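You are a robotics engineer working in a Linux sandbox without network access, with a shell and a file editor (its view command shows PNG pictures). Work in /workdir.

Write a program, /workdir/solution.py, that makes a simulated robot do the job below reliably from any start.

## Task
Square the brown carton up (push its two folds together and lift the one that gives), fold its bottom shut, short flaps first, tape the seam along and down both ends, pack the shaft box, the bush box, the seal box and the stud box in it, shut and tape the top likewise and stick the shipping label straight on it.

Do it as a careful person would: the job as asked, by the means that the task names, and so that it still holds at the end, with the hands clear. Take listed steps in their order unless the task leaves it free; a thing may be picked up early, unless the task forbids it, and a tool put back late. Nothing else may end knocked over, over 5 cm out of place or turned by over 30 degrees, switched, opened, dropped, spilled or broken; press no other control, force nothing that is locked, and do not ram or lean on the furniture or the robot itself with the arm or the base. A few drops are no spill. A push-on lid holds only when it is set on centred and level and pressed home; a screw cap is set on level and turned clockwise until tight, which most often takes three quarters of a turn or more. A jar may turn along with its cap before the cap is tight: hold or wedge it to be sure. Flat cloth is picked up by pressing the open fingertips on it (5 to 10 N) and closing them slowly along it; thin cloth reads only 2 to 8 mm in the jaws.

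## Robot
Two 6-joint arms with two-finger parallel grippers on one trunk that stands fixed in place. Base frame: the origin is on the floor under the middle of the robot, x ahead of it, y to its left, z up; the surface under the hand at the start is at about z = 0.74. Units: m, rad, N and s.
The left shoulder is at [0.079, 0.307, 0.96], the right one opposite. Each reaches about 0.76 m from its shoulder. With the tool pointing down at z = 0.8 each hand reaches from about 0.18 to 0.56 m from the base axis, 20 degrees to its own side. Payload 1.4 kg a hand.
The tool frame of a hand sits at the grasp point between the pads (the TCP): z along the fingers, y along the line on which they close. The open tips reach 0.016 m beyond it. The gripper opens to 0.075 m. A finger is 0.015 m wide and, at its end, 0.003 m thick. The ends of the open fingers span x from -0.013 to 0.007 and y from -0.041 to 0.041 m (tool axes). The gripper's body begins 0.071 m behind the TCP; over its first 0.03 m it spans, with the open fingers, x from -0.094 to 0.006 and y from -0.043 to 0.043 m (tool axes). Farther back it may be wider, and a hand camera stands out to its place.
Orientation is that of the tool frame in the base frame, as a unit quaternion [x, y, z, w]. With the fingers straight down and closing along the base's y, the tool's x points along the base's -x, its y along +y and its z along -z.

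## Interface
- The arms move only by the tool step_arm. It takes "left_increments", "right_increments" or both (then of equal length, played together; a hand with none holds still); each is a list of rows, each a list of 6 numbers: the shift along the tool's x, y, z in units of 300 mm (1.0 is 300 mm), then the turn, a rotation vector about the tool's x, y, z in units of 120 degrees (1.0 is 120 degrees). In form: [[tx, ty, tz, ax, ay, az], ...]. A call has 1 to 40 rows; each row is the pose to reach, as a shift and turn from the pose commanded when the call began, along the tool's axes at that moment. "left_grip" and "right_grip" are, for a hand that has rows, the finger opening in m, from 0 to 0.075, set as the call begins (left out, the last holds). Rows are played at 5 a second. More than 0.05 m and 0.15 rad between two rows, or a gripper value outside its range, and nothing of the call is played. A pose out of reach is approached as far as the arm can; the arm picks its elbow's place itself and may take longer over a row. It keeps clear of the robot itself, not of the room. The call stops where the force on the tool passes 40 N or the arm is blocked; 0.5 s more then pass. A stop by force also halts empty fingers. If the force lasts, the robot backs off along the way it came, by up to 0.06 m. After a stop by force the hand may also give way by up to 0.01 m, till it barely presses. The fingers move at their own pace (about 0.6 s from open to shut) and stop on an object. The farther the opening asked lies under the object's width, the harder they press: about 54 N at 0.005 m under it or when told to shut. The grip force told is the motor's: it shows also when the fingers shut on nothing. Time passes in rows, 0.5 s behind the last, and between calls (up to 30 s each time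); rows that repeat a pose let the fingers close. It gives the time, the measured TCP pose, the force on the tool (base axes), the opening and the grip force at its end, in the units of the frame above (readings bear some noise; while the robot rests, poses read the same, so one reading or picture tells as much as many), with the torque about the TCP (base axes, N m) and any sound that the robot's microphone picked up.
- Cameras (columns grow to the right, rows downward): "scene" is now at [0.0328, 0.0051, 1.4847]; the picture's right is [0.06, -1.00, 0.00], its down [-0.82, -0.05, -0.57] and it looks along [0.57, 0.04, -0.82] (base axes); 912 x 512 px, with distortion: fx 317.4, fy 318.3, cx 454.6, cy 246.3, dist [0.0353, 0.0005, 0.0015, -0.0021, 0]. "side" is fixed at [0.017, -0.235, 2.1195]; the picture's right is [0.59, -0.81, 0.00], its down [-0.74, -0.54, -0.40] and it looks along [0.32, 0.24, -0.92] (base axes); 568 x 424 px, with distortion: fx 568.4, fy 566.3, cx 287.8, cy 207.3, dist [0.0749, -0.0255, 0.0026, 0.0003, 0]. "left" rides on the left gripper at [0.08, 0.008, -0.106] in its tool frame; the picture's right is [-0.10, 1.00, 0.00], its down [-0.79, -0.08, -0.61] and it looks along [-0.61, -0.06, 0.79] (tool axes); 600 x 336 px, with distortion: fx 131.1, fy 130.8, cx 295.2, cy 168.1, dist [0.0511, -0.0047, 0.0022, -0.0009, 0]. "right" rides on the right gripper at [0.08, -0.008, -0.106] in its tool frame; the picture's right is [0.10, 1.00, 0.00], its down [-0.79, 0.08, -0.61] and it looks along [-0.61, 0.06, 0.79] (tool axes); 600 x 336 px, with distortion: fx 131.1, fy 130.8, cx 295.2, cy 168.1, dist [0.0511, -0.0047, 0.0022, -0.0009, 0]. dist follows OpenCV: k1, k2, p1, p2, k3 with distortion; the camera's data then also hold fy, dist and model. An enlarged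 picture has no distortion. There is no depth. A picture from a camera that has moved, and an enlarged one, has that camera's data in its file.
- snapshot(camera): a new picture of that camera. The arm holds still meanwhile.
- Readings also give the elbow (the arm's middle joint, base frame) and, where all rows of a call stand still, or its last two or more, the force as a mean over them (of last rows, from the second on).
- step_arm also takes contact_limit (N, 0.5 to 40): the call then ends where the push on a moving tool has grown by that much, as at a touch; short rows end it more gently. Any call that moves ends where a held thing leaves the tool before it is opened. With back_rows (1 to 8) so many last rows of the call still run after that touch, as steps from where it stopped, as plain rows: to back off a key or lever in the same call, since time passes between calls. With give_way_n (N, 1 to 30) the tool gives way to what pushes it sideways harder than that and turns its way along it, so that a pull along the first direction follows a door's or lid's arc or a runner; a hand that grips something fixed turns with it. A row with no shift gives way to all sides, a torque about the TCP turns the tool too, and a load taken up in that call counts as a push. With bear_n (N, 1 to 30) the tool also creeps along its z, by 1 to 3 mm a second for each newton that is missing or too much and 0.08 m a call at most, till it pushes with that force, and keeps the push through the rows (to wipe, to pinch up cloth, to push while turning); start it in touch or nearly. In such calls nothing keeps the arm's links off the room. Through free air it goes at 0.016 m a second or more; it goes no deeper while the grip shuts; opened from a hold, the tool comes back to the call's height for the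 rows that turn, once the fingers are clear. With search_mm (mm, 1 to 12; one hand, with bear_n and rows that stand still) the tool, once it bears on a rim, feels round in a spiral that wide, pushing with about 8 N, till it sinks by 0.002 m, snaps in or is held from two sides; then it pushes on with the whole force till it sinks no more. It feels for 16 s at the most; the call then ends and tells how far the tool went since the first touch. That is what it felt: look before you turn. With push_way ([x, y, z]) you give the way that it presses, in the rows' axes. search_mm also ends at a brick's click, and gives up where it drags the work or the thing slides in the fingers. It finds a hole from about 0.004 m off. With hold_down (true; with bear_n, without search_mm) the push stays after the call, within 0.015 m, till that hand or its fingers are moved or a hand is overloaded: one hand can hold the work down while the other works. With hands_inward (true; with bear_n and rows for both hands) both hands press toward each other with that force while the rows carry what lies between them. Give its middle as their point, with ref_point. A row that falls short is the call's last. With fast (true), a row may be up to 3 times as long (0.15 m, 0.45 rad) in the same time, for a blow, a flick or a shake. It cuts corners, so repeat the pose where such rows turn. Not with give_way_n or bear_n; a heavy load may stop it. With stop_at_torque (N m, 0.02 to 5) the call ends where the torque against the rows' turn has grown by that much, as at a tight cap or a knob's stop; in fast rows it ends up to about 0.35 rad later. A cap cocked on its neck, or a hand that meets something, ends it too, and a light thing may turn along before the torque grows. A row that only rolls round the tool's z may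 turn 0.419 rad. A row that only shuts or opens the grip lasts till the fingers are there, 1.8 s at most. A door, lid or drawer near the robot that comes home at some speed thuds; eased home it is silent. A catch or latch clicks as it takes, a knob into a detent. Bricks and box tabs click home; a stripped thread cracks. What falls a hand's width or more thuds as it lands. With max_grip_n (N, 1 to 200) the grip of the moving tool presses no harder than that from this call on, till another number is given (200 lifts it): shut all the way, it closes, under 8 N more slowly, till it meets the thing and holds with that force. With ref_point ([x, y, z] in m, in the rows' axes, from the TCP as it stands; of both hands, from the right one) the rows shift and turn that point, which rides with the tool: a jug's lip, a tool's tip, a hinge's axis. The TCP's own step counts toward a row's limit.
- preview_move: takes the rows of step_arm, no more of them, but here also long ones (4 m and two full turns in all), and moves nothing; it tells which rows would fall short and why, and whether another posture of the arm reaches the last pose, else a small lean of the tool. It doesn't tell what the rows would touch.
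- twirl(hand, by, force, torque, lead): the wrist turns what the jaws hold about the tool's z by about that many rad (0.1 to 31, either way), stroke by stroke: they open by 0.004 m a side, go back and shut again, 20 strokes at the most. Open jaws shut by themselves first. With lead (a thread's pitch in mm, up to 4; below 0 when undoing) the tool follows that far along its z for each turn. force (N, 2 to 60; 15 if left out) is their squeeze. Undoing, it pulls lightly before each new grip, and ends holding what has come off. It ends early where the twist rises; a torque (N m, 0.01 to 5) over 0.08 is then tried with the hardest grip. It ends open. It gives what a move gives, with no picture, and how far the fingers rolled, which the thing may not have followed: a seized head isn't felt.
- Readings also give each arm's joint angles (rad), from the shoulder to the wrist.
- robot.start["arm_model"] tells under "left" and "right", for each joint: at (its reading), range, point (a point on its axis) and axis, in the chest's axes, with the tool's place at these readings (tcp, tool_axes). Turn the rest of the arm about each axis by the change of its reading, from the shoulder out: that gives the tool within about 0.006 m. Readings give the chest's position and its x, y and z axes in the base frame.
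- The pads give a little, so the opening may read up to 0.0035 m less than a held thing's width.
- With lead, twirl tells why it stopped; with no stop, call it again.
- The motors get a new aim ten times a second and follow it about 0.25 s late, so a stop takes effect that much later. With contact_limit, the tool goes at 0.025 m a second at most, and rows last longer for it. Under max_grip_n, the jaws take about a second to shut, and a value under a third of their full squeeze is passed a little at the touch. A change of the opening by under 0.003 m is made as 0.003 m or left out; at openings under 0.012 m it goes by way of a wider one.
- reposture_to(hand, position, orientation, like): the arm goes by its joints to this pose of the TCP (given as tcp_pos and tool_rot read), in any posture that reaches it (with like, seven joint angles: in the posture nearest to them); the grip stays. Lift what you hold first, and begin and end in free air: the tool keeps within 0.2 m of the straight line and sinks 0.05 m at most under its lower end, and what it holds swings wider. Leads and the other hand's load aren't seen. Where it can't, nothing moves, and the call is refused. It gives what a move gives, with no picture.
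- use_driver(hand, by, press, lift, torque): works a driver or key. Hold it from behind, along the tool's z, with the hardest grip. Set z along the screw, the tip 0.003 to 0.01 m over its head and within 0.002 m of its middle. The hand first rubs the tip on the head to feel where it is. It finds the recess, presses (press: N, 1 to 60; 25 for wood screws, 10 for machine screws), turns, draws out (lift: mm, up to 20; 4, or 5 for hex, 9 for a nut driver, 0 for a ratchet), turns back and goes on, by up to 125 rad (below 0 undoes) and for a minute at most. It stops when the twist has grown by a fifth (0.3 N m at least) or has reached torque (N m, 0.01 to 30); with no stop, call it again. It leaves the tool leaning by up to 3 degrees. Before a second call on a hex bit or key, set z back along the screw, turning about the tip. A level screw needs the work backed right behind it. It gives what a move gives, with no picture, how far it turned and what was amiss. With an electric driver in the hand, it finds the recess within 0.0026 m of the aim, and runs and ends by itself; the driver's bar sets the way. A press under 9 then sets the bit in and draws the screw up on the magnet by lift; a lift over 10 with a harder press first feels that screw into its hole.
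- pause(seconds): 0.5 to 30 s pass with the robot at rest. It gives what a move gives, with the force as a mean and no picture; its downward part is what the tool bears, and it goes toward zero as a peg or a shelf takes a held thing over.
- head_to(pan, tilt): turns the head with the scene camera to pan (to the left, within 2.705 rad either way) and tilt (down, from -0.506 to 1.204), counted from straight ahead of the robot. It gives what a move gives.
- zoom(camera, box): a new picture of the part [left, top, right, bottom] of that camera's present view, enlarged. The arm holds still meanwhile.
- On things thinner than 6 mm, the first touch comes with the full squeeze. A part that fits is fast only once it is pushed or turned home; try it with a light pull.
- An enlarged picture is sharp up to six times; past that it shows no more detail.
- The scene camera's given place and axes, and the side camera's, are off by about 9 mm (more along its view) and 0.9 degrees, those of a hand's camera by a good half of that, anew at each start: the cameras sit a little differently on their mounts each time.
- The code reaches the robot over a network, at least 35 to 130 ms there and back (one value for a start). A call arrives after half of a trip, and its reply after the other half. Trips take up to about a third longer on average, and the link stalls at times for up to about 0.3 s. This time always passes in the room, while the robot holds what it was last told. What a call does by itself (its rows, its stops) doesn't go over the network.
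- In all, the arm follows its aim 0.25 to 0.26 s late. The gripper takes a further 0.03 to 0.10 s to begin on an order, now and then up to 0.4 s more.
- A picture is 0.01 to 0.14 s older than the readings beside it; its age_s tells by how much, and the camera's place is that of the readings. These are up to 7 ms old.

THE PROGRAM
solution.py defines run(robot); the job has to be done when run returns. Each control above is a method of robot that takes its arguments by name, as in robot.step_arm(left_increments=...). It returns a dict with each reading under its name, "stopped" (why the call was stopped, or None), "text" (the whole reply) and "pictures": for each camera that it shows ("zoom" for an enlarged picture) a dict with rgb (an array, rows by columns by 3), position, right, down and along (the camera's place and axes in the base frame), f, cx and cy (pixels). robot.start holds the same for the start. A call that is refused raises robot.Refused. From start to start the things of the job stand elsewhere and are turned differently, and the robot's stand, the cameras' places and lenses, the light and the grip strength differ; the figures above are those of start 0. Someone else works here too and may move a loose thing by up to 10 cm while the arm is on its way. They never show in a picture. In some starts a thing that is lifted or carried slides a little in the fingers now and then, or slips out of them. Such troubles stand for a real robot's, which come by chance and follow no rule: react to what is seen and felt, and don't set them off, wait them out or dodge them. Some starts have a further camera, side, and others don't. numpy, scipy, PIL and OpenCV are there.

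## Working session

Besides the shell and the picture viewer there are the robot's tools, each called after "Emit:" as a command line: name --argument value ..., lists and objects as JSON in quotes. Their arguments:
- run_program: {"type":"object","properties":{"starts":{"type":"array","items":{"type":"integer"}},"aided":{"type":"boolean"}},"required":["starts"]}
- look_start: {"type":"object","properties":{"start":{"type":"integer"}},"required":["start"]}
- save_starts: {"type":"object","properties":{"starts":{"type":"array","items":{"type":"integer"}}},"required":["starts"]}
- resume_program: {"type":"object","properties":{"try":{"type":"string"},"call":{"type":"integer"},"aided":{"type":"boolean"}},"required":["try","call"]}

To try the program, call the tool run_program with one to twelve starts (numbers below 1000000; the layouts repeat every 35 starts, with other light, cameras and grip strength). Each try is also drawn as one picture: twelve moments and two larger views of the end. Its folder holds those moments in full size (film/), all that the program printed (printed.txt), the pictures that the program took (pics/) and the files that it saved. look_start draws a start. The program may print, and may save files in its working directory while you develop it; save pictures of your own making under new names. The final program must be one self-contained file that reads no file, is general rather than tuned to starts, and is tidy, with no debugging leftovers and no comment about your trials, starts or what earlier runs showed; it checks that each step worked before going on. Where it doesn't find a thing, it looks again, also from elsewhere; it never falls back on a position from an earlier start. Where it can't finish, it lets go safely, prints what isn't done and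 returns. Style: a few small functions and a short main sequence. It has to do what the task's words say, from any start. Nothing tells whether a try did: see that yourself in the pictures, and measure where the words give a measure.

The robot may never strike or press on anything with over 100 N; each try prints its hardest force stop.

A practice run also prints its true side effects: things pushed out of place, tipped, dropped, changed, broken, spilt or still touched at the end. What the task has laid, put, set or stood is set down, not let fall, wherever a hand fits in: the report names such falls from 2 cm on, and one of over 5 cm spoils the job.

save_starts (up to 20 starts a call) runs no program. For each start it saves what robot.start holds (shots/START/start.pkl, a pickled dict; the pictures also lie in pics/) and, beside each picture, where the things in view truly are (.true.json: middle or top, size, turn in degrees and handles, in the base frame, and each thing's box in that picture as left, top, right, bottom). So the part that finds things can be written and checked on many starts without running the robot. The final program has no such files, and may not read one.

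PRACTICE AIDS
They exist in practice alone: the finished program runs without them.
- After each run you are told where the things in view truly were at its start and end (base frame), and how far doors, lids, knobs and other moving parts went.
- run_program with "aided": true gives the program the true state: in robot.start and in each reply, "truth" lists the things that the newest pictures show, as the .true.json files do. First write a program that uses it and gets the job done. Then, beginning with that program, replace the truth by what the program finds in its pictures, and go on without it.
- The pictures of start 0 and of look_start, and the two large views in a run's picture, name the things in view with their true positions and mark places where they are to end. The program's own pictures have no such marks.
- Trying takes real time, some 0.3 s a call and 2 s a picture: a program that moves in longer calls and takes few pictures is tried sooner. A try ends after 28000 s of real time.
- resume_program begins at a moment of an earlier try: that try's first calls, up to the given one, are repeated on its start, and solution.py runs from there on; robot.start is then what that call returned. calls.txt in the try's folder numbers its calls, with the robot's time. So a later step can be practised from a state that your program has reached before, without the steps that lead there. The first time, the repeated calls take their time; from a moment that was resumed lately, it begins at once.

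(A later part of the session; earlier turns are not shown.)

```bash
cd /workdir; sed -n 561,1130p src/e_job.py
```

```text
        if min(rig.flaps['far'], rig.flaps['near']) > 40:
            return note(rig, 'carton', C, end + ' ajar')
        if tries < 3:
            bend_long_flaps(rig, C, end, {'left': rig.flaps['far'], 'right': rig.flaps['near']})
    raise Trouble('the long flaps would not stay down')


# ---------------------------------------------------------------- taping

def gun_on(C, end, along, up, tilt):
    """The right hand's pose with the roller's middle at this place on the seam's plane."""
    R = turn(X, tilt) @ np.column_stack([-Z, -Y, -X])
    return C @ pose([0, along, CREASE[end] + 0.0035 + up] - R @ ROLLER, R) @ TAPING_GRASP


def press_on(C, end, across, along, R, up=0.0):
    return C @ tip([across, along, CREASE[end] + 0.0035 + up], R)


# The fingertips grip only while they stand within some 40 degrees of square to the card.
FIRST_HOLD = (0, 0.088, aim(-90, 34))
STROKE = ((-0.165, -0.06, -3), (-0.162, 0.035, -3), (0, 0.012, -25), (0.12, 0.012, -48), (0.152, 0.018, -48),
          (0.137, -0.065, -48), (0.15, -0.06, -20))


def side_hold(rig, C, end):
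    """The room that the left hand has while the gun goes down the left end, and how it best holds the carton then."""
    def room(hold):
        left = arm_balls('left', joints('left', press_on(C, end, *hold)), hand_balls(0))
        return min(0.015, clearance(left, [], arm)[0] - 0.028, clearance(left, [], gun)[0]) - 0.07 * hold[1]

    q = np.array([joints('right', gun_on(C, end, *at)) for at in STROKE[2:]])
    arm, gun = (arm_balls('right', q, balls).reshape(-1, 4) for balls in (hand_balls(0.022), balls_of('gun', np.linalg.inv(TAPING_GRASP))))
    holds = [(0.06, along, aim(*angles)) for along in (0, 0.04, 0.08)
             for angles in ((-90, 25, -22), (-90, 15, -28), (-110, 28, -18), (-135, 33, -8), (-160, 34, 0))]
    holds = [hold for hold in holds if rig.rate('left', [press_on(C, end, *hold, up) for up in (0, 0.05)], ('carton', *BOXES)) > 0.01]
    return max(((room(hold), hold) for hold in holds), key=lambda pair: pair[0], default=(-1, None))


def taping_place(rig, end, station):
    def score(C):
        ignore = ('carton', 'table', 'gun') + tuple(BOXES)
        hold = press_on(C, end, *FIRST_HOLD)
        spare = min(0.025, standing_room(rig, C, 0.1),
                    rig.rate('right', [gun_on(C, end, *at) for at in STROKE], ignore, 0.022, balls_of('gun', np.linalg.inv(TAPING_GRASP))),
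                    0.2 * swing_poses(C, C, end)[0], rig.rate('left', [pushing('left', hold, -14 * Z), moved(hold, 0.085 * Z)], ignore, 0.055),
                    *(rig.rate(hand, [long_flap(C, end, hand, SIGN[hand], *at) for at in ((0, 0.035), (35, 0.05), (88,))], ignore) for hand in HANDS))
        return spare if spare < 0 else min(spare, side_hold(rig, C, end)[0]) + 0.1 * spare + 0.002 * (1 - gap(C, station)[1])

    return best(spots(np.arange(0.36, 0.52, 0.03), np.arange(-0.09, 0.07, 0.03), (45, 53, 60, 67)), score, -0.005)


def hold_down(rig, C, end, hold, stages, push):
    """Presses on the top with both left fingers, through stages of height and opening."""
    rig.travel('left', press_on(C, end, *hold, stages[0][0]), stages[0][1])
    for up, opening in stages[1:]:
        rig.track({'left': press_on(C, end, *hold, up)}, cap=12, grip={'left': opening})
    rig.move({'left': pushing('left', press_on(C, end, *hold, 0.003), C[:3, :3] @ push)}, 0.01)
    log('hold', tip_of(rig.at('left'))[2] - C[2, 3] - CREASE[end] - 0.0035, rig.force('left'), flaps(truth(rig)))


class Stroke:
    """The roller's run over the carton; what it touches and what the camera sees tell how far off the readings are."""

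    def __init__(self, rig, C, end):
        self.rig, self.C, self.end = rig, C, end
        self.error, self.doubt = np.zeros(3), 0.015 ** 2 * np.eye(3)
        self.sag, self.pull = np.zeros(6), np.zeros(3)

    def seam(self):
        return moved(self.C, (CREASE[self.end] + 0.0035) * Z)

    def place(self):
        """Where the roller's middle is, across, along and above the seam."""
        return put(np.linalg.inv(self.seam()), put(self.rig.at('right') @ np.linalg.inv(TAPING_GRASP), ROLLER) + self.error)

    def learn(self, ways, point):
        """Takes in that the roller's middle lies level with the point in each of these ways."""
        ways = np.atleast_2d(ways)
        self.doubt += 0.004 ** 2 * np.eye(3)
        gain = self.doubt @ ways.T @ np.linalg.inv(ways @ self.doubt @ ways.T + 0.002 ** 2 * np.eye(len(ways)))
        self.error += gain @ ways @ (point - put(self.seam(), self.place()))
        self.doubt -= gain @ ways @ self.doubt

    def sight(self):
        found = find_roller(self.rig, put(self.seam(), self.place()))
        if found is not None:
            self.learn(*found)

    def roll(self, along, up, tilt, push=(0, 0), tries=1, step=0.01):
        """Runs the roller to this place, pushing along and up with these forces and pulling as the tape asks."""
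        free, R = np.r_[0, push] == 0, self.C[:3, :3]
        T = moved(gun_on(self.C, self.end, along, up, tilt), -self.error)
        gun, q = T @ np.linalg.inv(TAPING_GRASP), joints('right', T)
        J = R.T @ jacobian('right', q, put(gun, ROLLER))
        for _ in range(tries):
            self.pull *= free
            lead = J.T @ (self.pull + np.r_[0, push]) / STIFFNESS + lead_for('right', T, 4.5 * Z, put(gun, [0.03, 0, 0.029]))
            self.rig.insist({'right': tool('right', q + lead + self.sag)}, step)
            miss = free * ([0, along, up] - self.place())
            self.pull = np.clip(self.pull + 0.7 * np.linalg.solve(J / STIFFNESS @ J.T, miss), -9, 9)
            log('roll', (along, up, tilt), push, roller_report(self.rig, self.C, self.end), 'est', (self.place() * 1000).round(), 'pull', self.pull.round(1), self.rig.heard[-12:])
            if np.linalg.norm(miss) < 0.004:
                break
        return T

    def settle(self, *at):
        """Goes to a place in free air and learns how far the arm sags there."""
        T = self.roll(*at, step=0.02)
        self.sag += 0.8 * (joints('right', T) - joints('right', self.rig.at('right')))
        self.pull = np.zeros(3)

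    def touch(self, along, up, tilt, push):
        """Bears on the carton and learns where its face is."""
        self.roll(along, up, tilt, push)
        k = 1 if push[0] else 2
        if abs(self.place()[k] - (along, up)[k - 1]) > 0.028:
            raise Trouble('the roller missed the carton')
        self.doubt += 0.008 ** 2 * np.outer(self.C[:3, k], self.C[:3, k])
        self.learn(self.C[:3, k], put(self.seam(), [0, along, up]))
        self.roll(along, self.place()[2] if k == 1 else up, tilt, push)


WALL = LENGTH + 0.0145   # where the roller's middle is as it bears on an end wall


def bring_gun(rig, end):
    """Holds the long flaps down with the left hand and brings the gun over the carton's right end."""
    take_gun(rig, TAPING_GRASP)
    C = find_carton(rig, end + ' ajar')
    hold_down(rig, C, end, FIRST_HOLD, ((0.085, 0.075), (0.048, 0.075), (0.036, 0.062), (0.025, 0.053), (0.014, 0.048), (0.005, 0.042)), [0, -3, -14])
    C = find_held_carton(rig, end)
    rig.travel('right', gun_on(C, end, -0.15, 0.05, -3), step=0.035)
    return Stroke(rig, C, end)


def tape_right_end(stroke):
    stroke.settle(-0.16, 0.03, -3)
    stroke.sight()
    stroke.roll(-0.163, -0.064, -3, tries=2, step=0.02)
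    stroke.touch(-WALL, -0.064, -3, (7, 0))
    for up in (-0.04, -0.016):
        stroke.roll(-WALL, up, -3, (7, 0))
    stroke.roll(-WALL, 0.028, -3, tries=3)
    stroke.sight()
    stroke.roll(-0.109, 0.028, -3, tries=4)


def tape_seam(rig, stroke):
    stroke.touch(-0.109, 0.0125, -3, (0, -7))
    stroke.sight()
    for along, tilt in ((-0.08, -6), (-0.05, -10), (-0.02, -15)):
        stroke.roll(along, 0.0125, tilt, (0, -7))
    rig.shift(left=0.05 * Z)
    hold_down(rig, stroke.C, stroke.end, side_hold(rig, stroke.C, stroke.end)[1], ((0.04, 0), (0.01, 0)), [0, 2, -13])
    stroke.C = find_held_carton(rig, stroke.end)
    for along, tilt in ((0.02, -28), (0.05, -40), (0.08, -48)):
        stroke.sight()
        stroke.roll(along, 0.0125, tilt, (0, -7))
    stroke.touch(0.09, 0.0125, -48, (0, -7))
    stroke.sight()
    stroke.roll(0.113, 0.0125, -48, (0, -7), tries=2)


def tape_left_end(rig, stroke):
    """Rolls down the left end and tips the gun until its blade is heard to cut."""
    stroke.roll(0.152, 0.018, -48, tries=3)
    stroke.roll(0.15, -0.013, -48, tries=3)
    stroke.touch(WALL, -0.013, -48, (-7, 0))
    rig.heard = ''
    stroke.roll(WALL, -0.04, -48, (-7, 0), tries=2)
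    for tilt, force in ((-20, 5), (-14, 8), (-8, 9)):
        stroke.roll(WALL, -0.064, -48, (-7, 0), tries=2)
        stroke.roll(WALL, -0.064, tilt, (-force, 0))
        if 'snap' in rig.heard:
            return
    log('NOT CUT')


def lay_tape(rig, end):
    """Lays one strip up the right end, along the seam and down the left end, and cuts it."""
    stroke, rig.heard = persist(rig, lambda: bring_gun(rig, end)), ''
    tape_right_end(stroke)
    tape_seam(rig, stroke)
    log('seam', rig.heard.count('rip'), rig.heard.count('snap'))
    tape_left_end(rig, stroke)
    stroke.pull = np.zeros(3)
    stroke.roll(0.15, -0.06, -25, step=0.015)
    rig.shift(left=0.05 * Z)
    rig.retire('left')
    stroke.roll(0.165, -0.055, -25, step=0.015)
    stroke.roll(0.17, 0.04, -35, step=0.02)
    log('taped', rig.heard.count('rip'), rig.heard.count('snap'), flaps(truth(rig)))


def tape(rig, end):
    """Tapes the seam, a second time if no tape is seen to have stayed on it."""
    for _ in range(2):
        lay_tape(rig, end)
        park_gun(rig)
        if taped_share(rig, find_carton(rig, end + ' shut'), end) > 0.6:
            return
    raise Trouble('the tape did not stay on the seam')


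def slide_shut(rig, end, goal, serves):
    """Slides the taped carton toward the goal until its place serves."""
    for tries in range(5):
        C = find_carton(rig, end + ' shut')
        if serves(C, tries):
            return
        feet = outline(pose(), [-WIDTH, -LENGTH], [WIDTH, LENGTH])
        points = {hand: [[x, y * SIGN[hand], CREASE[end] + 0.003] for x, y in ((0, 0.1), (-0.06, 0.095), (-0.06, 0.06), (-0.06, 0.03))] for hand in HANDS}
        drag(rig, C, goal, points, feet, 6 if end == 'top' else 1.5, 0.5 + 0.1 * tries)
    raise Trouble('the carton could not be slid into place')


def upend(rig):
    """Brings the carton, taped at the bottom, back to the station and stands it upright."""
    goal = rig.places['station']
    slide_shut(rig, 'bottom', goal, lambda C, tries: turn_plan(rig, 2, C, goal)[0] > 0.002 - 0.004 * tries ** 2 or near(C, goal, 0.012, 4))
    turn_over(rig, 2, 'bottom shut', 'tipped')
    turn_over(rig, 3, 'tipped', 'top open')


# ---------------------------------------------------------------- the boxes

def box_grasp(name, azimuth, lean, along=0.0):
    return pose([along, 0, max(0.021, BOXES[name][2] - 0.016)], aim(azimuth, lean))


def work_space(rig):
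    """The blocks that the carton will sweep and the balls of the left hand, as far as they come near the table."""
    F, S, A, B, T = (rig.places[name] for name in ('carton', 'squaring', 'station', 'bench', 'bottom taping'))
    blocks = [flat_room(between(F, S, s)) for s in (0, 0.5, 1)]
    blocks += [block(between(C, T, s), [-0.115, -0.15, 0], [0.115, 0.15, 0.2]) for s in (0, 0.5, 1) for C in (A, B)]
    blocks += [block(S, [-0.145, 0, 0], [0.145, 0.19, 0.2]), block(A, [-0.16, -0.15, 0], [0.16, 0.15, 0.2]),
               block(B, [0, -0.3, 0], [0.45, 0.17, 0.2])]
    poses = [at_fold(S, 'left', LEFT_FOLD + out * Y, lean) for out in (0, 0.03) for lean in (45, 62)]
    for number, start in ((1, S), (2, A), (3, A)):
        roll = turn_plan(rig, number, start, A, tuple(BOXES))[1].get('left', -60)
        poses += [clamp(C, 'left', p, a + roll, out) for C, p, a in quarter_turn(number, start, A) for out in (0, 0.03)]
    balls = arm_balls('left', np.array([joints('left', T) for T in poses]), hand_balls(0.04)).reshape(-1, 4) + [0, 0, 0, 0.018]
    return blocks, balls[balls[:, 2] - balls[:, 3] < TABLE + 0.05]


def stands_clear(name, place, space):
    return clearance(balls_of(name, place)[None], *space)[0]


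def box_grasps(rig, name, place, leans=(0, 15, -15, 30, 45), along=0.0, least=0.003):
    """Those of the grasps with these leans that the arm can make at this place of the box, the best first."""
    grasps = [pose(R=turn(Z, flip)) @ box_grasp(name, 0, lean, along) for lean in leans for flip in (0, 180)]
    opening = min(0.075, BOXES[name][1] + 0.03)
    rated = [(rig.rate('left', [moved(place @ G, up * Z) for up in (0.005, 0.065)], (name,), opening), G) for G in grasps]
    return [G for spare, G in sorted(rated, key=lambda pair: -min(pair[0], 0.008)) if spare > least]


def packing_grasps(rig, name, place, least=0.003):
    return box_grasps(rig, name, place, PACKING[name][2:3], PACKING[name][3], least)


def is_free(rig, name, place, room):
    balls = balls_of(name, moved(place, 0.005 * Z))
    return on_table(rig, balls) > min(0.02, on_table(rig, balls_of(name, rig.places[name]))) and clearance(balls[None], rig.obstacles((name, 'table')))[0] > room


def carry_box(rig, name, space):
    """Takes a box to the nearest free place outside the space, if possible lying so that it can be packed from there."""
    B = rig.places[name]
    grasps = box_grasps(rig, name, B)
    places = spots(np.arange(0.2, 0.66, 0.025), np.arange(0.25, 0.74, 0.025), (0, -30, 30, -60, -90)) if grasps else []
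    places = sorted((T for T in places if stands_clear(name, T, space) > 0.004), key=lambda T: gap(T, B)[0])
    for ready in (True, False):
        for place in places:
            if is_free(rig, name, place, 0.022) and (not ready or packing_grasps(rig, name, place, 0.007)):
                for G in grasps:
                    P = place @ pose(R=turn(Z, 180 * (G[0, 0] > 0)))
                    if rig.rate('left', [moved(P @ G, up * Z) for up in (0.005, 0.065)], (name,), 0.075) > 0.004:
                        if pick(rig, 'left', name, G, BOXES[name][1], 15):
                            set_down(rig, 'left', P)
                        return True
    return False


def slide_box(rig, name, place, T):
    """Slides a box to the place with the fingertips, whose pose is T, on its top."""
    end = place @ np.linalg.inv(rig.places[name]) @ T
    rig.travel('left', moved(T, 0.025 * Z), 0)
    rig.track({'left': moved(T, 0.012 * Z)}, cap=3, tries=2)
    rig.lead['left'] = np.zeros(6)
    rig.move({'left': [T, pushing('left', T, -6 * Z)]}, 0.01)
    log('slide', (tip_of(end) - tip_of(T)), tip_of(T), T[:3, 2])
    for share in (0.2, 0.45, 0.7, 1, 1):
        rig.track({'left': rig.level('left', between(T, end, share))}, cap=5, step=0.012, push={'left': 2 * unit(tip_of(end) - tip_of(T)) - 6 * Z})
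    rig.shift(left=0.05 * Z)


def pull_box(rig, name, space):
    """Slides a box that the jaws cannot take to where they can, or else out of the space."""
    B = rig.places[name]
    away = unit((B[:3, 3] - shoulder('left')) * [1, 1, 0])
    azimuth = np.degrees(np.arctan2(away[1], away[0]))
    edge = (0.013 - np.array(BOXES[name]) / 2) * np.clip(2 * away @ B[:3, :3], -1, 1)
    touches = [tip(put(B, share * edge + BOXES[name][2] * Z) + 0.005 * away * (roll == 0), aim(azimuth + skew, lean, roll=roll))
               for share in (0, 0.5, 1) for roll in (0, 90, -90) for skew in (0, -25, 25) for lean in (15, 25, 31, 37, 0, -12)]
    T = best(touches, lambda T: min(0.008, rig.rate('left', [moved(T, up * Z) for up in (0.005, 0.025)], (name,))), -1)
    places = [moved(B, -distance * turn(Z, way) @ away) for distance in (0.04, 0.07, 0.1, 0.14) for way in (0, -25, 25, -50, 50, -75, 75, -100, 100, -140, 140, 180)]
    places = [P for P in places if rig.rate('left', moved(T, 0.01 * Z), (name,)) > -0.004 and all(is_free(rig, name, between(B, P, s), 0.012 * s - 0.004) for s in (0.3, 0.6, 1))
              and rig.rate('left', moved(P @ np.linalg.inv(B) @ T, 0.01 * Z), (name,)) > 0.004]
    for serves in (lambda P: stands_clear(name, P, space) > 0.01 and packing_grasps(rig, name, P, 0.008),
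                   lambda P: box_grasps(rig, name, P, least=0.008) and not box_grasps(rig, name, B),
                   lambda P: stands_clear(name, P, space) > 0.015 > stands_clear(name, B, space)):
        place = next(filter(serves, places), None)
        if place is not None:
            slide_box(rig, name, place, T)
            return True
    return False


def shift_box(rig, name, space):
    """Moves a box out of the space and within reach, or else a neighbour that hinders this; False if nothing can be moved."""
    if carry_box(rig, name, space) or pull_box(rig, name, space):
        return True
    for side in (0.1, 0.19):
        zone = [block(flat(*rig.places[name][:2, 3], 0), [-0.19, -0.1, 0], [0.1, side, 0.1])]
        neighbours = [other for other in BOXES if other != name and other in rig.blocks and stands_clear(other, rig.places[other], (zone, None)) < 0]
        if any(way(rig, other, (space[0] + zone, space[1])) for way in (carry_box, pull_box) for other in neighbours):
            return True
    return False


def clear_boxes(rig, zone, space):
    """Moves the boxes that stand in the zone to outside the space, but for those that cannot be moved yet."""
    for _ in range(10):
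        names = [name for name in BOXES if stands_clear(name, find(rig, name), zone) < -0.004]
        names.sort(key=lambda name: (not box_grasps(rig, name, rig.places[name]), -BOXES[name][2]))
        if not any(persist(rig, lambda: shift_box(rig, name, space)) for name in names):
            return log('left in the way', [(name, stands_clear(name, rig.places[name], zone)) for name in names])
    raise Trouble('the boxes could not be moved out of the way')


def place_flat(rig):
    """Slides the flat carton to where it can be squared, and moves the boxes out of the way."""
    goal = rig.places['squaring'] @ pose(-RUN_UP)
    least = min(0.004, rate_squaring(rig, rig.places['squaring'], rig.places['station']) - 0.001)
    for tries in range(4):
        C, space = find_tube(rig)[0], work_space(rig)
        if gap(C, goal)[0] < 0.025 + 0.005 * tries and rate_squaring(rig, C @ pose(RUN_UP), rig.places['station']) > least - 0.003 * tries ** 2:
            clear_boxes(rig, space, space)
            return find_tube(rig)[0]
        clear_boxes(rig, (space[0][:3], None), space)
        drag(rig, C, goal, {'left': [[0, 0.04, 0.01]], 'right': [[0, -0.2, 0.01]]}, [[0, 0.04, 0], [0, -0.2, 0]], 1.5, 0.45 + 0.1 * tries)
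        rig.retire('right')
    raise Trouble('the flat carton could not be slid into place')


# For each box: its place across and along the carton, the hand's lean and where along the box it grips.
PACKING = {'shaft box': (0.035, -0.062, 32, -0.004), 'bush box': (-0.036, -0.074, 32, -0.012),
           'seal box': (0.035, 0.022, -8, 0.006), 'stud box': (-0.036, 0.012, -5, 0.014)}


def take_box(rig, name):
    for _ in range(6):
        grasps = packing_grasps(rig, name, find(rig, name))
        if grasps and pick(rig, 'left', name, grasps[0], BOXES[name][1], 15):
            return
        if not grasps and not shift_box(rig, name, ([block(rig.places['carton'], [-0.11, -0.3, 0], [0.11, 0.16, 0.2])], None)):
            break
    raise Trouble(f'the {name} could not be taken')


def inside(C, name, x, y, z, side, pitch=0):
    """The left hand that holds a box at this place in the carton, tilted across and along it."""
    return C @ pose([x, y, z], turn(Y, -side) @ turn(X, -pitch) @ turn(Z, -90)) @ box_grasp(name, 0, *PACKING[name][2:])


def lower_box(rig, C, name):
    """Lowers the box into the carton, tilted as far as the arm's reach asks for, and leaves it there."""
    across, along, lean, _ = PACKING[name]
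    above, pitch = (along + 0.01, 0) if lean > 0 else (along - 0.01, 20)

    def tilted(x, y, z, pitch=0):
        return best([inside(C, name, x, y, z, side, pitch) for side in (0, 8, 15, 22)], lambda T: min(0.2, margin('left', T)), -0.1)

    way = [tilted(0, above, 0.215, pitch), tilted(0, above, 0.14, pitch / 2), tilted(across / 3, above, 0.075), tilted(across, above, 0.045)]
    rig.travel('left', way[0], step=0.03)
    try:
        rig.track({'left': way + [tilted(across, along, 0.018)]}, cap=6)
        rig.move({'left': moved(rig.told['left'], -0.013 * Z)}, 0.006)
        release(rig, 'left', C @ flat(across, along, -90, 0.007), 0.012)
    except Slipped as slip:
        print(slip)
    height = rig.at('left')[2, 3]
    rig.insist({'left': [T for T in (tilted(across, along, 0.05), way[2], way[1]) if T[2, 3] > height] + way[:1]}, 0.025)


def pack(rig, name):
    """Puts a box into the carton; if it is then not seen in there, it is looked for on the table."""
    rig.retire('right')
    for _ in range(3):
        C = on_bench(rig, 'top')
        persist(rig, lambda: (take_box(rig, name), lower_box(rig, C, name)))
        rig.blocks.pop(name, None)
        if is_packed(rig, C, name):
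            return
    raise Trouble(f'the {name} is not in the carton')


# ---------------------------------------------------------------- the label

def label_grasp(pitch, skew, roll, along=-0.042, up=0.0):
    """The jaws above and below the label's free end, in the label's frame."""
    return tip([along, 0, up], turn(Y, pitch) @ turn(Z, skew) @ aim(0, 90, roll=roll))


def under_label(pitch, skew, roll):
    """The open jaws with the lower fingertip under the label's free end."""
    p = np.radians(pitch)
    return label_grasp(pitch, skew, roll, -0.042 + 0.02 * np.sin(p), 0.02 * np.cos(p) - 0.015 * np.tan(p) - 0.006)


def label_places(C):
    return [C @ flat(side * 0.045, 0, way, CREASE['top'] + 0.0035) for side in (-1, 1) for way in (90, -90)]


def label_plan(rig, places, least):
    """Cost, pitch, skew and roll for taking the label, and its place, the pitch and the left hand's aim for sticking it."""
    plans = []
    for skew in range(-45, 46, 15):
        for roll in (90, -90):
            def reaches(pitch):
                T = rig.places['label'] @ under_label(pitch, skew, roll)
                return rig.rate('right', [T, backed(T, 0.035), moved(T, 0.06 * Z)], ('feeder',), 0.04) > 0.005

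            pitch = next(filter(reaches, range(10, 56, 5)), None)
            for P in places if pitch else ():
                for slope in (30, 40):
                    T = P @ label_grasp(slope, skew, roll, up=0.008)
                    if rig.rate('right', [T, moved(T, 0.07 * Z), moved(T, -0.04 * P[:3, 0])], ('carton',), 0.01) > least:
                        right = arm_balls('right', joints('right', T), hand_balls(0))[0]
                        for R in (aim(azimuth, lean) for azimuth in (-40, -70, -10) for lean in (25, 45)):
                            presses = [tip(put(P, [x, 0, 0.02]), R) for x in (0.045, 0.01, -0.045)]
                            balls = arm_balls('left', np.array([joints('left', press) for press in presses[:2]]), hand_balls(0))
                            if rig.rate('left', presses, ('carton',)) > least and clearance(balls, [], right).min() > 0.015:
                                plans.append((max(pitch, 20) + 0.2 * abs(skew) + 0.3 * slope, pitch, skew, roll, P, slope, R))
                                break
    plans.sort(key=lambda plan: plan[0])
    return next((plan for plan in plans if rig.allows('right', backed(rig.places['label'] @ under_label(*plan[1:4]), 0.04))), None)


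def place_finished(rig):
    """Slides the finished carton to where the label can be put on and the gun be turned round on it."""
    def serves(C, least):
        apart = clearance(balls_of('gun', rig.places['gun home'])[None], [block(C, *SHAPES['top shut'][0])])[0]
        return (min(standing_room(rig, C, 0.1), apart - 0.02) > least and turning_place(rig, C, CREASE['top'] + 0.003, lean)[0] > least
                and label_plan(rig, label_places(C), least))

    lean = home_lean(rig, ('carton',))
    goals = [C for yaw in (25, 0, 90) for C in islice((C for C in spots((0.44, 0.48, 0.41), (0.05, 0.09, 0.13), [yaw]) if serves(C, 0.011)), 1)]
    goal = best(goals, lambda C: 200 - label_plan(rig, label_places(C), 0.011)[0])
    slide_shut(rig, 'top', goal, lambda C, tries: near(C, goal, 0.03 + 0.005 * tries, 10 + 2 * tries) and serves(C, 0.005 - 0.002 * tries))


def take_label(rig, pitch, skew, roll):
    F = find_label(rig)
    T = F @ under_label(pitch, skew, roll)
    feeder = rig.blocks['feeder']
    rig.blocks['feeder'] = [block(F, [-0.03, -0.06, -0.075], [0.085, 0.06, 0])]
    rig.travel('right', backed(T, 0.04), 0.04)
    rig.track({'right': [backed(T, 0.03), T]}, cap=3, step=0.008)
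    p = np.radians(pitch)
    T = moved(rig.told['right'], 0.015 * np.tan(p) * Z)
    rig.move({'right': T}, 0.008)
    rig.move({'right': moved(T, -0.02 * np.sin(p) * F[:3, 0])}, 0.005, grip={'right': 0}, wait=5, max_grip_n=30)
    rig.move({'right': moved(rig.told['right'], 0.1 * Z)}, 0.012)
    rig.blocks['feeder'] = feeder


def press_label(rig, P, R, places):
    """Presses the label on with the left fingertip, spot by spot; the fingertip stays on the last."""
    rows = []
    for x in places:
        T = tip(put(P, [x, 0, 0]), R)
        rows += [moved(T, 0.015 * Z), T, pushing('left', T, -6 * Z), pushing('left', T, -6.1 * Z), T, moved(T, 0.015 * Z)]
    rig.move({'left': rows[:-2]}, 0.012)


def stick_label(rig):
    place_finished(rig)
    places = label_places(rig.places['carton'])
    plan = label_plan(rig, places, 0.008) or label_plan(rig, places, -0.002)
    if not plan:
        raise Trouble('the label cannot be brought to the carton')
    cost, pitch, skew, roll, P, slope, R = plan
    log('label plan', cost, pitch, skew, roll, P[:3, 3], yaw_of(P), slope)
    take_label(rig, pitch, skew, roll)
    aimed = P
    rig.load['right'] = np.array([[0, 0, 0.04, 0.035]])
    rig.travel('right', P @ label_grasp(slope, skew, roll, up=0.09), step=0.025)
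    rig.load['right'] = NOTHING
    for _ in range(4):
        rig.track({'right': [aimed @ label_grasp(slope, skew, roll, up=up) for up in (0.05, 0.012)]}, cap=3, step=0.01)
        lies = find_laid_label(rig, P)
        log('label lies', lies[:2, 3] - P[:2, 3], wrap(yaw_of(lies) - yaw_of(P)))
        if gap(lies, P)[0] < 0.005 and gap(lies, P)[1] < 0.025:
            break
        aimed = P @ np.linalg.inv(lies) @ aimed
        rig.move({'right': moved(rig.told['right'], 0.04 * Z)})
    rig.travel('left', tip(put(P, [0.045, 0, 0.03]), R), 0)
    press_label(rig, lies, R, (0.045, 0.025, 0.008))
    rig.grip('right', 0.012)
    rig.move({'right': [moved(rig.told['right'], 0.004 * Z - 0.04 * P[:3, 0]), moved(rig.told['right'], 0.05 * Z - 0.06 * P[:3, 0])]}, 0.008)
    rig.retire('right')
    rig.shift(left=0.015 * Z)
    press_label(rig, lies, R, (-0.012, -0.03, -0.047))
    rig.shift(left=0.05 * Z)
    rig.retire('left')
    lies = find_laid_label(rig, P)
    log('label ends', lies[:2, 3] - P[:2, 3], wrap(yaw_of(lies) - yaw_of(P)))
    if not near(lies, P, 0.03, 8):
        raise Trouble('the label sits askew')


STEPS = (
    ('looking over the table', survey),
    ('readying the tape gun', ready_gun),
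    ('clearing the table', lambda rig: (choose_places(rig), place_flat(rig))),
    ('squaring the carton', square_up),
    ('turning it bottom up', lambda rig: turn_over(rig, 1, 'lying', 'bottom open')),
    ('folding the short bottom flaps', lambda rig: fold_short_flaps(rig, 'bottom')),
    ('folding the long bottom flaps', lambda rig: fold_long_flaps(rig, 'bottom')),
    ('taping the bottom', lambda rig: tape(rig, 'bottom')),
    ('turning it upright', upend),
    *((f'packing the {name}', lambda rig, name=name: pack(rig, name)) for name in BOXES),
    ('folding the short top flaps', lambda rig: fold_short_flaps(rig, 'top')),
    ('folding the long top flaps', lambda rig: fold_long_flaps(rig, 'top')),
    ('taping the top', lambda rig: tape(rig, 'top')),
    ('sticking the label on', stick_label),
    ('putting the tape gun back', return_gun),
)


def let_go(rig):
    """Sets down what a hand still holds where it was taken from, and takes the hands aside."""
    try:
        for hand, name in list(rig.holds.items()):
            set_down(rig, hand, rig.places[name])
        rig.withdraw()
    except (Trouble, rig.robot.Refused) as trouble:
        print(f'The hands could not be taken clear: {trouble}.')


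def run(robot):
    rig = Rig(robot)
    for number, (_, step) in enumerate(STEPS):
        try:
            step(rig)
        except (Trouble, robot.Refused) as trouble:
            print(f'Gave up: {trouble}. Not done: ' + ', '.join(name for name, _ in STEPS[number:]) + '.')
            return let_go(rig)
    print('The carton is packed, taped and labelled.')
```

```bash
cd /workdir; cat src/d_see.py | head -330
```

```text
# ---------------------------------------------------------------- seeing

# Colours by brightness (against the wood), red over green and green over blue (against grey), all as logarithms.
COLOURS = {
    'grey': lambda bright, red, yellow: np.hypot(red - 0.03, yellow - 0.03) < 0.19,
    'white': lambda bright, red, yellow: (np.hypot(red - 0.03, yellow - 0.03) < 0.19) & (bright > 0.15),
    'black': lambda bright, red, yellow: (bright < -0.75) & (yellow < 0.45) & (red < 0.35),
    'brown': lambda bright, red, yellow: (abs(red - 0.26) < 0.15) & (abs(yellow - 0.43) < 0.22),
    'orange': lambda bright, red, yellow: (red > 0.32) & (yellow > 1.5 * red + 0.03),
    'red': lambda bright, red, yellow: red > yellow + 0.25,
    'blue': lambda bright, red, yellow: yellow < -0.2,
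    'green': lambda bright, red, yellow: (red < -0.15) & (yellow > 0.24),
    'yellow': lambda bright, red, yellow: (red < 0.32) & (yellow > 0.75)}
PLATE = np.array([0.156, 0.409, 0.89])   # the front left corner of the plate that carries the arms


class View:
    """A picture with its camera; grey is how a grey thing looks in it."""

    def __init__(self, picture, error=np.eye(4), grey=(0, 0, 0)):
        self.eye = pose(picture['position'], np.column_stack([picture[k] for k in ('right', 'down', 'along')])) @ error
        self.focus = np.array([picture['f'], picture.get('fy', picture['f'])])
        self.middle = np.array([picture['cx'], picture['cy']])
        self.lens = np.array(picture.get('dist', np.zeros(5)), float)
        light = np.log(cv2.GaussianBlur(np.float32(picture['rgb']), (0, 0), 1.1) + 2)
        self.tones = np.dstack([light.mean(2), -np.diff(light)]) - np.float32(grey)
        self.size = np.array(light.shape[1::-1])
        brown = self.shows('brown')
        self.tones[..., 0] -= np.percentile(self.tones[brown, 0], 65) if brown.sum() > 500 else np.median(self.tones[..., 0])
        self.hidden = np.zeros_like(brown)

    def shows(self, colour):
        return COLOURS[colour](*np.moveaxis(self.tones, -1, 0))

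    def pinkness(self):
        """Above zero on card, below it on wood."""
        return 1.5 * self.tones[..., 1] - self.tones[..., 2] + 0.08

    def pixels(self, points):
        d = (np.asarray(points, float) - self.eye[:3, 3]) @ self.eye[:3, :3]
        x, y = (np.clip(d[..., k] / np.maximum(d[..., 2], 0.02), -3, 3) for k in (0, 1))
        k1, k2, p1, p2, k3 = self.lens
        r = x * x + y * y
        s = 1 + r * (k1 + r * (k2 + r * k3))
        bent = np.stack([x * s + 2 * p1 * x * y + p2 * (r + 2 * x * x), y * s + p1 * (r + 2 * y * y) + 2 * p2 * x * y], -1)
        return self.middle + self.focus * bent

    def sample(self, image, pixels):
        uv = np.float32(pixels).reshape(-1, pixels.shape[-2], 2)
        values = cv2.remap(np.float32(image), uv, None, cv2.INTER_LINEAR, borderMode=cv2.BORDER_REPLICATE)
        return values.reshape(pixels.shape[:-1] + image.shape[2:])

    def contains(self, pixels):
        return ((pixels > 0) & (pixels < self.size - 1)).all(-1)

    def plan(self, mask, z, step=0.004):
        """A mask of the picture laid on a level plane, and where each of its cells lies."""
        points = np.stack(np.meshgrid(np.arange(0.1, 1.05, step), np.arange(-0.85, 0.85, step), z, indexing='ij'), -1)[:, :, 0]
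        pixels = self.pixels(points)
        return (self.sample(mask, pixels) > 0.5) & self.contains(pixels), points

    def cover(self, faces, shrink=1):
        """The pixels that these four-sided faces fill, in a picture that many times smaller."""
        mask = np.zeros(-(-self.size[::-1] // shrink), np.uint8)
        for corners in np.int32(np.round(16 * self.pixels(faces) / shrink)):
            cv2.fillConvexPoly(mask, corners, 1, shift=4)
        return mask.view(bool)

    def shade(self, balls):
        """The pixels that these balls fill."""
        mask = np.zeros(self.size[::-1], np.uint8)
        depths = (balls[:, :3] - self.eye[:3, 3]) @ self.eye[:3, 2]
        for centre, radius in zip(self.pixels(balls[:, :3]), self.focus[0] * (balls[:, 3] + 0.018) / np.maximum(depths, 0.05)):
            cv2.circle(mask, tuple(map(int, centre)), int(radius), 1, -1)
        return mask.view(bool)


def look(rig, point=None, radius=None):
    """A new head picture, enlarged round the point if one is given."""
    if point is None:
        rig.wide = rig.call('snapshot', camera='scene')['pictures']['scene']
        return head_view(rig, rig.wide)
    wide = View(rig.wide, rig.mount)
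    half = min(wide.size[1] / 2, wide.focus[1] * radius / np.linalg.norm(point - wide.eye[:3, 3])) * wide.size / wide.size[1]
    middle = np.clip(wide.pixels(point), half, wide.size - half)
    box = [int(round(v)) for v in (*(middle - half), *(middle + half))]
    return head_view(rig, rig.call('zoom', camera='scene', box=box)['pictures']['zoom'])


def head_view(rig, picture):
    """A picture of the head camera, with what the robot and its loads hide in it."""
    view = View(picture, rig.mount, rig.grey)
    view.hidden = view.cover(face(PLATE * [1, -1, 1] + 0.004 * X, -0.15 * X, 2 * PLATE[1] * Y)[None])
    for hand in HANDS:
        balls = arm_balls(hand, joints(hand, rig.at(hand)), rig.riding(hand))[0]
        dull = view.shows('grey') | view.shows('black')
        view.hidden |= dull & (view.shade(np.vstack([balls[:10], np.r_[shoulder(hand), 0.07]])) | view.shade(balls[10:]) & ~view.shows('white'))
        if len(rig.load[hand]):
            view.hidden |= view.shade(balls[-len(rig.load[hand]):]) & ~view.shows('brown')
    view.hidden = ndimage.binary_dilation(view.hidden, iterations=2)
    return view


def hand_view(rig, hand):
    """A new picture of a hand's camera, whose colour cast is told by the wood and the card in it."""
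    picture = rig.call('snapshot', camera=hand)['pictures'][hand]
    view = View(picture)
    view = View(picture, grey=(np.median(view.tones[view.shows('brown')], 0) - [0, 0.27, 0.48]) * [0, 1, 1] if view.shows('brown').any() else 0 * Z)
    view.hidden = (view.shows('grey') | view.shows('black')) & ~view.shows('white')
    return view


def patches(mask, least=1):
    """The connected parts of a mask, the largest first."""
    labels, _ = ndimage.label(mask)
    sizes = np.bincount(labels.ravel())
    return [labels == i for i in np.argsort(-sizes) if i and sizes[i] >= least]


# ---------------------------------------------------------------- fitting shapes to pictures

def face(corner, a, b):
    return np.add(corner, [0 * a, a, a + b, b])


def cuboid(low, high):
    a, b, c = np.diag(np.subtract(high, low))
    return np.array([face(low + c, a, b), face(low, a, c), face(low, b, c), face(low + b, a, c), face(low + a, b, c)])


def disc(centre, radius):
    rim = np.array([centre + radius * turn(Z, a) @ X for a in range(0, 361, 30)])
    return np.array([[centre, *rim[k:k + 3]] for k in range(0, 12, 2)])


def placed(shape, values):
    """The faces of a shape; the values are its x, y and yaw, and then those that bend it."""
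    return put(flat(*values[:3]), shape(*values[3:]))


def climb(score, values, steps, rounds=4):
    """The values with the highest score near these, and that score."""
    values = np.array(values, float)
    top = score(values)
    moves = [sign * move for move in np.diag(steps) if move.any() for sign in (1, -1)]
    for scale in 0.5 ** np.arange(rounds):
        for _ in range(10):
            before = top
            for move in moves:
                trial = score(values + scale * move)
                if trial > top:
                    top, values = trial, values + scale * move
            if top == before:
                break
    return top, values


def fit_outline(view, signs, shape, starts, steps):
    """Lays a shape over the pixels that speak for it (signs above 0) and off those that speak against it."""
    small = cv2.blur(signs, (2, 2))[::2, ::2]

    def score(values):
        return small[view.cover(placed(shape, values), 2)].sum()

    starts = sorted(starts, key=score, reverse=True)[:6]
    rough = max((climb(score, values, steps, 3) for values in starts), key=lambda pair: pair[0])[1]
    return climb(score, rough, np.divide(steps, 4), 3)[1]


def agreement(view, signs, faces):
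    """How well the picture bears out these faces (1 at best), and the share of them that it shows."""
    inside = view.cover(faces)
    rim = ndimage.binary_dilation(inside, iterations=12) & ~ndimage.binary_dilation(inside, iterations=3)
    known = abs(signs[inside]).sum() + 1
    spilt = np.maximum(signs[rim], 0).sum() / (abs(signs[rim]).sum() + 1)
    shown = view.contains(view.pixels(faces)).mean() * (1 - view.hidden[inside].sum() / (inside.sum() + 1))
    return signs[inside].sum() / known - spilt, shown


def edge_pieces(faces, count=6):
    """The sides of the faces, each cut into pieces, as pairs of points."""
    shares = (np.arange(count)[:, None] + [0.1, 0.9]) / count
    return (faces[:, :, None, None] + shares[..., None] * (np.roll(faces, -1, 1) - faces)[:, :, None, None]).reshape(-1, 2, 3)


def in_sight(view, pieces, faces):
    """Which pieces of edge neither the faces nor the arms hide."""
    eye, points = view.eye[:3, 3], pieces.reshape(-1, 3)
    frames = np.stack([faces[:, 1] - faces[:, 0], faces[:, 3] - faces[:, 0]], -1)
    inverses = np.linalg.inv(np.concatenate([frames, unit_rows(np.cross(frames[..., 0], frames[..., 1]))[..., None]], -1))
    start = np.einsum('fij,fj->fi', inverses, eye - faces[:, 0])[:, None]
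    way = np.einsum('fij,nj->fni', inverses, points - eye)
    share = -start[..., 2] / (way[..., 2] + 1e-12)
    met = (start + share[..., None] * way)[..., :2]
    behind = ((share < 0.997) & (abs(met - 0.5) < 0.5).all(-1)).any(0).reshape(-1, 2).any(1)
    pixels = view.pixels(pieces)
    covered = view.sample(cv2.dilate(np.uint8(view.hidden), np.ones((13, 13))), pixels).any(1)
    return ~behind & ~covered & view.contains(pixels).all(1)


def unit_rows(vectors):
    return vectors / (np.linalg.norm(vectors, axis=-1, keepdims=True) + 1e-12)


def contrasts(view, pixels, reach):
    """For pieces of edge: their normals, and how sharp an edge lies at each whole pixel within reach beside them."""
    normals = unit_rows((pixels[:, 1] - pixels[:, 0]) @ [[0, 1], [-1, 0]])
    along = np.linspace(pixels[:, 0], pixels[:, 1], 12, axis=1)
    across = np.arange(-reach - 1, reach + 2)[:, None, None] * normals[:, None, None]
    profiles = view.sample(view.tones, along[:, None] + across).mean(2) * [1, 2, 2]
    return normals, np.linalg.norm(profiles[:, 2:] - profiles[:, :-2], axis=-1)


def edge_marks(view, faces, weights=1):
    """The weighted lengths of the pieces of edge that should show of these faces, and how sharp each of them is."""
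    pieces = edge_pieces(faces)
    weights = in_sight(view, pieces, faces) * weights
    pixels = view.pixels(pieces[weights > 0])
    sharp = contrasts(view, pixels, 2)[1].max(1) if len(pixels) else np.zeros(0)
    return weights[weights > 0] * np.linalg.norm(pixels[:, 1] - pixels[:, 0], axis=1), sharp


def sharpness(view, faces, weights=1):
    lengths, sharp = edge_marks(view, faces, weights)
    return lengths @ (sharp / (sharp + 0.2) - 0.3)


def fit_edges(view, shape, values, spread, reach=22):
    """Moves a shape, by about this spread, so that most of its edges come to lie on sharp ones in the picture."""
    faces = placed(shape, values)
    seen = in_sight(view, edge_pieces(faces), faces)
    if seen.sum() < 6:
        return values
    pixels = view.pixels(edge_pieces(faces)[seen])
    normals, sharp = contrasts(view, pixels, reach)
    marks = sharp / (sharp + 0.12) * np.linalg.norm(pixels[:, 1] - pixels[:, 0], axis=1)[:, None] / 40
    slopes = np.array([((view.pixels(edge_pieces(placed(shape, values + move))[seen]) - pixels).mean(1) * normals).sum(1) for move in np.diag(spread)])
    chance, kept = np.random.default_rng(0), np.zeros((1, len(values)))
    for width in np.geomspace(1.2, 0.04, 12):
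        guesses = chance.choice(kept, 600) + chance.normal(0, width, (600, len(values))) * (chance.random((600, len(values))) < 0.6)
        offsets = np.clip(np.int32(guesses @ slopes + reach + 0.5), 0, 2 * reach)
        scores = ndimage.gaussian_filter1d(marks, 0.8 + 1.5 * width, axis=1)[np.arange(len(marks)), offsets].sum(1)
        kept = guesses[np.argsort(0.25 * (guesses ** 2).sum(1) - scores)[:20]]
    return values + kept.mean(0) * spread


Sighting = namedtuple('Sighting', 'quality place bends')
FAIR = 0.52   # the least quality at which a fit is believed


class Looks:
    """What a thing looks like: its shape, which may bend in these ways, and the signs that a picture gives of it."""

    def __init__(self, shape, signs, radius, bends=((),), steps=(), refine=None, good=0.72, period=180):
        self.shape, self.signs, self.radius, self.bends, self.refine = shape, signs, radius, bends, refine
        self.steps, self.good, self.period = np.r_[0.07 * radius, 0.07 * radius, 8, steps], good, period
        self.middle = shape(*bends[0]).mean((0, 1))

    def match(self, view, place, share=0.75, yaws=(0,)):
        """The best fit near this place; it counts for nothing unless the picture shows that share of the thing."""
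        view.eye[2, 3] += TABLE - place[2, 3]
        signs = np.float32(self.signs(view))
        turned = [place @ pose(self.middle, turn(Z, yaw)) @ pose(-self.middle) for yaw in yaws]
        values = fit_outline(view, signs, self.shape, [np.r_[T[:2, 3], yaw_of(T), bend] for T in turned for bend in self.bends], self.steps)
        if self.refine:
            values = self.refine(view, signs, self.shape, values)
        quality, shown = agreement(view, signs, placed(self.shape, values))
        if self.refine:
            lengths, sharp = edge_marks(view, placed(self.shape, values))
            quality = 0.3 * quality + 0.7 * lengths @ (sharp > 0.07) / (lengths.sum() + 1)
        log('   match', values, round(quality, 2), round(shown, 2), keep_match(self, view, values, quality, shown))
        return Sighting(quality * (shown > share), flat(*values[:3], place[2, 3]), values[3:])

    def check(self, rig, place, *options):
        return self.match(look(rig, put(place, self.middle), self.radius), place, *options)

    def likely_places(self, view, z):
        """The places at this height that look most like the thing, the best first."""
        mask, points = view.plan(self.signs(view) > 0.5, z + self.middle[2])
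        faces = self.shape(*self.bends[0]) - self.middle
        half, scores = int(np.linalg.norm(faces[..., :2], axis=-1).max() / 0.004) + 5, 0
        for yaw in range(0, self.period, 15):
            inside = np.zeros((2 * half + 1,) * 2, np.uint8)
            for corners in put(flat(0, 0, yaw), faces)[..., 1::-1]:
                cv2.fillConvexPoly(inside, np.int32(np.round(half + corners / 0.004)), 1)
            kernel = 2.0 * inside - cv2.dilate(inside, np.ones((7, 7)))
            scores = np.maximum(scores, cv2.filter2D(np.float32(mask), -1, kernel, borderType=cv2.BORDER_CONSTANT))
        least = max(6, 0.1 * scores.max())
        while scores.max() > least:
            point = points[np.unravel_index(scores.argmax(), scores.shape)]
            scores[np.linalg.norm(points - point, axis=-1) < 0.6 * self.radius] = 0
            yield point

    def sightings(self, rig, name, guess, z):
        """Looks where the thing should be, then again with the arms aside, then all over the table, then with the head turned."""
        if guess is not None:
            yield self.check(rig, guess)
            for hand in sorted(HANDS, key=lambda hand: gap(rig.at(hand), guess)[0]):
                if rig.retire(hand):
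                    yield self.check(rig, guess)
        others = [b for other in ('gun', 'leaflet') if other != name for b in rig.blocks.get(other, ())]
        about = pose(R=np.eye(3) if guess is None else guess[:3, :3]) @ pose(-self.middle)
        for pan in (0, 0.3, -0.3):
            view = turn_head(rig, pan)
            for height in sorted({z, z if guess is None else guess[2, 3]}, reverse=True):
                points = [p for p in self.likely_places(view, height) if clearance(np.r_[p, 0][None, None], others)[0] > 0.01]
                for point in points[:3]:
                    yield self.check(rig, moved(about, point), 0.5, range(10 - self.period // 2, self.period // 2, 20))

    def search(self, rig, name, guess=None, z=TABLE):
        """The thing's place and how it is bent; the more looks it takes, the less good the best of them need be."""
        found = Sighting(0, None, ())
        for count, sighting in enumerate(self.sightings(rig, name, guess, z)):
            found = max(found, sighting, key=lambda fit: fit.quality)
            if found.quality > max(FAIR, self.good - 0.05 * count):
                break
        if rig.head[0]:
            turn_head(rig, 0)
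        if found.quality < FAIR:
            raise Trouble(f'the {name} is not to be seen as it should be')
        return found.place, found.bends


def turn_head(rig, pan, tilt=1.05):
    if rig.head != (pan, tilt):
        rig.head = pan, tilt
        rig.call('head_to', pan=pan, tilt=tilt)
    return look(rig)
```

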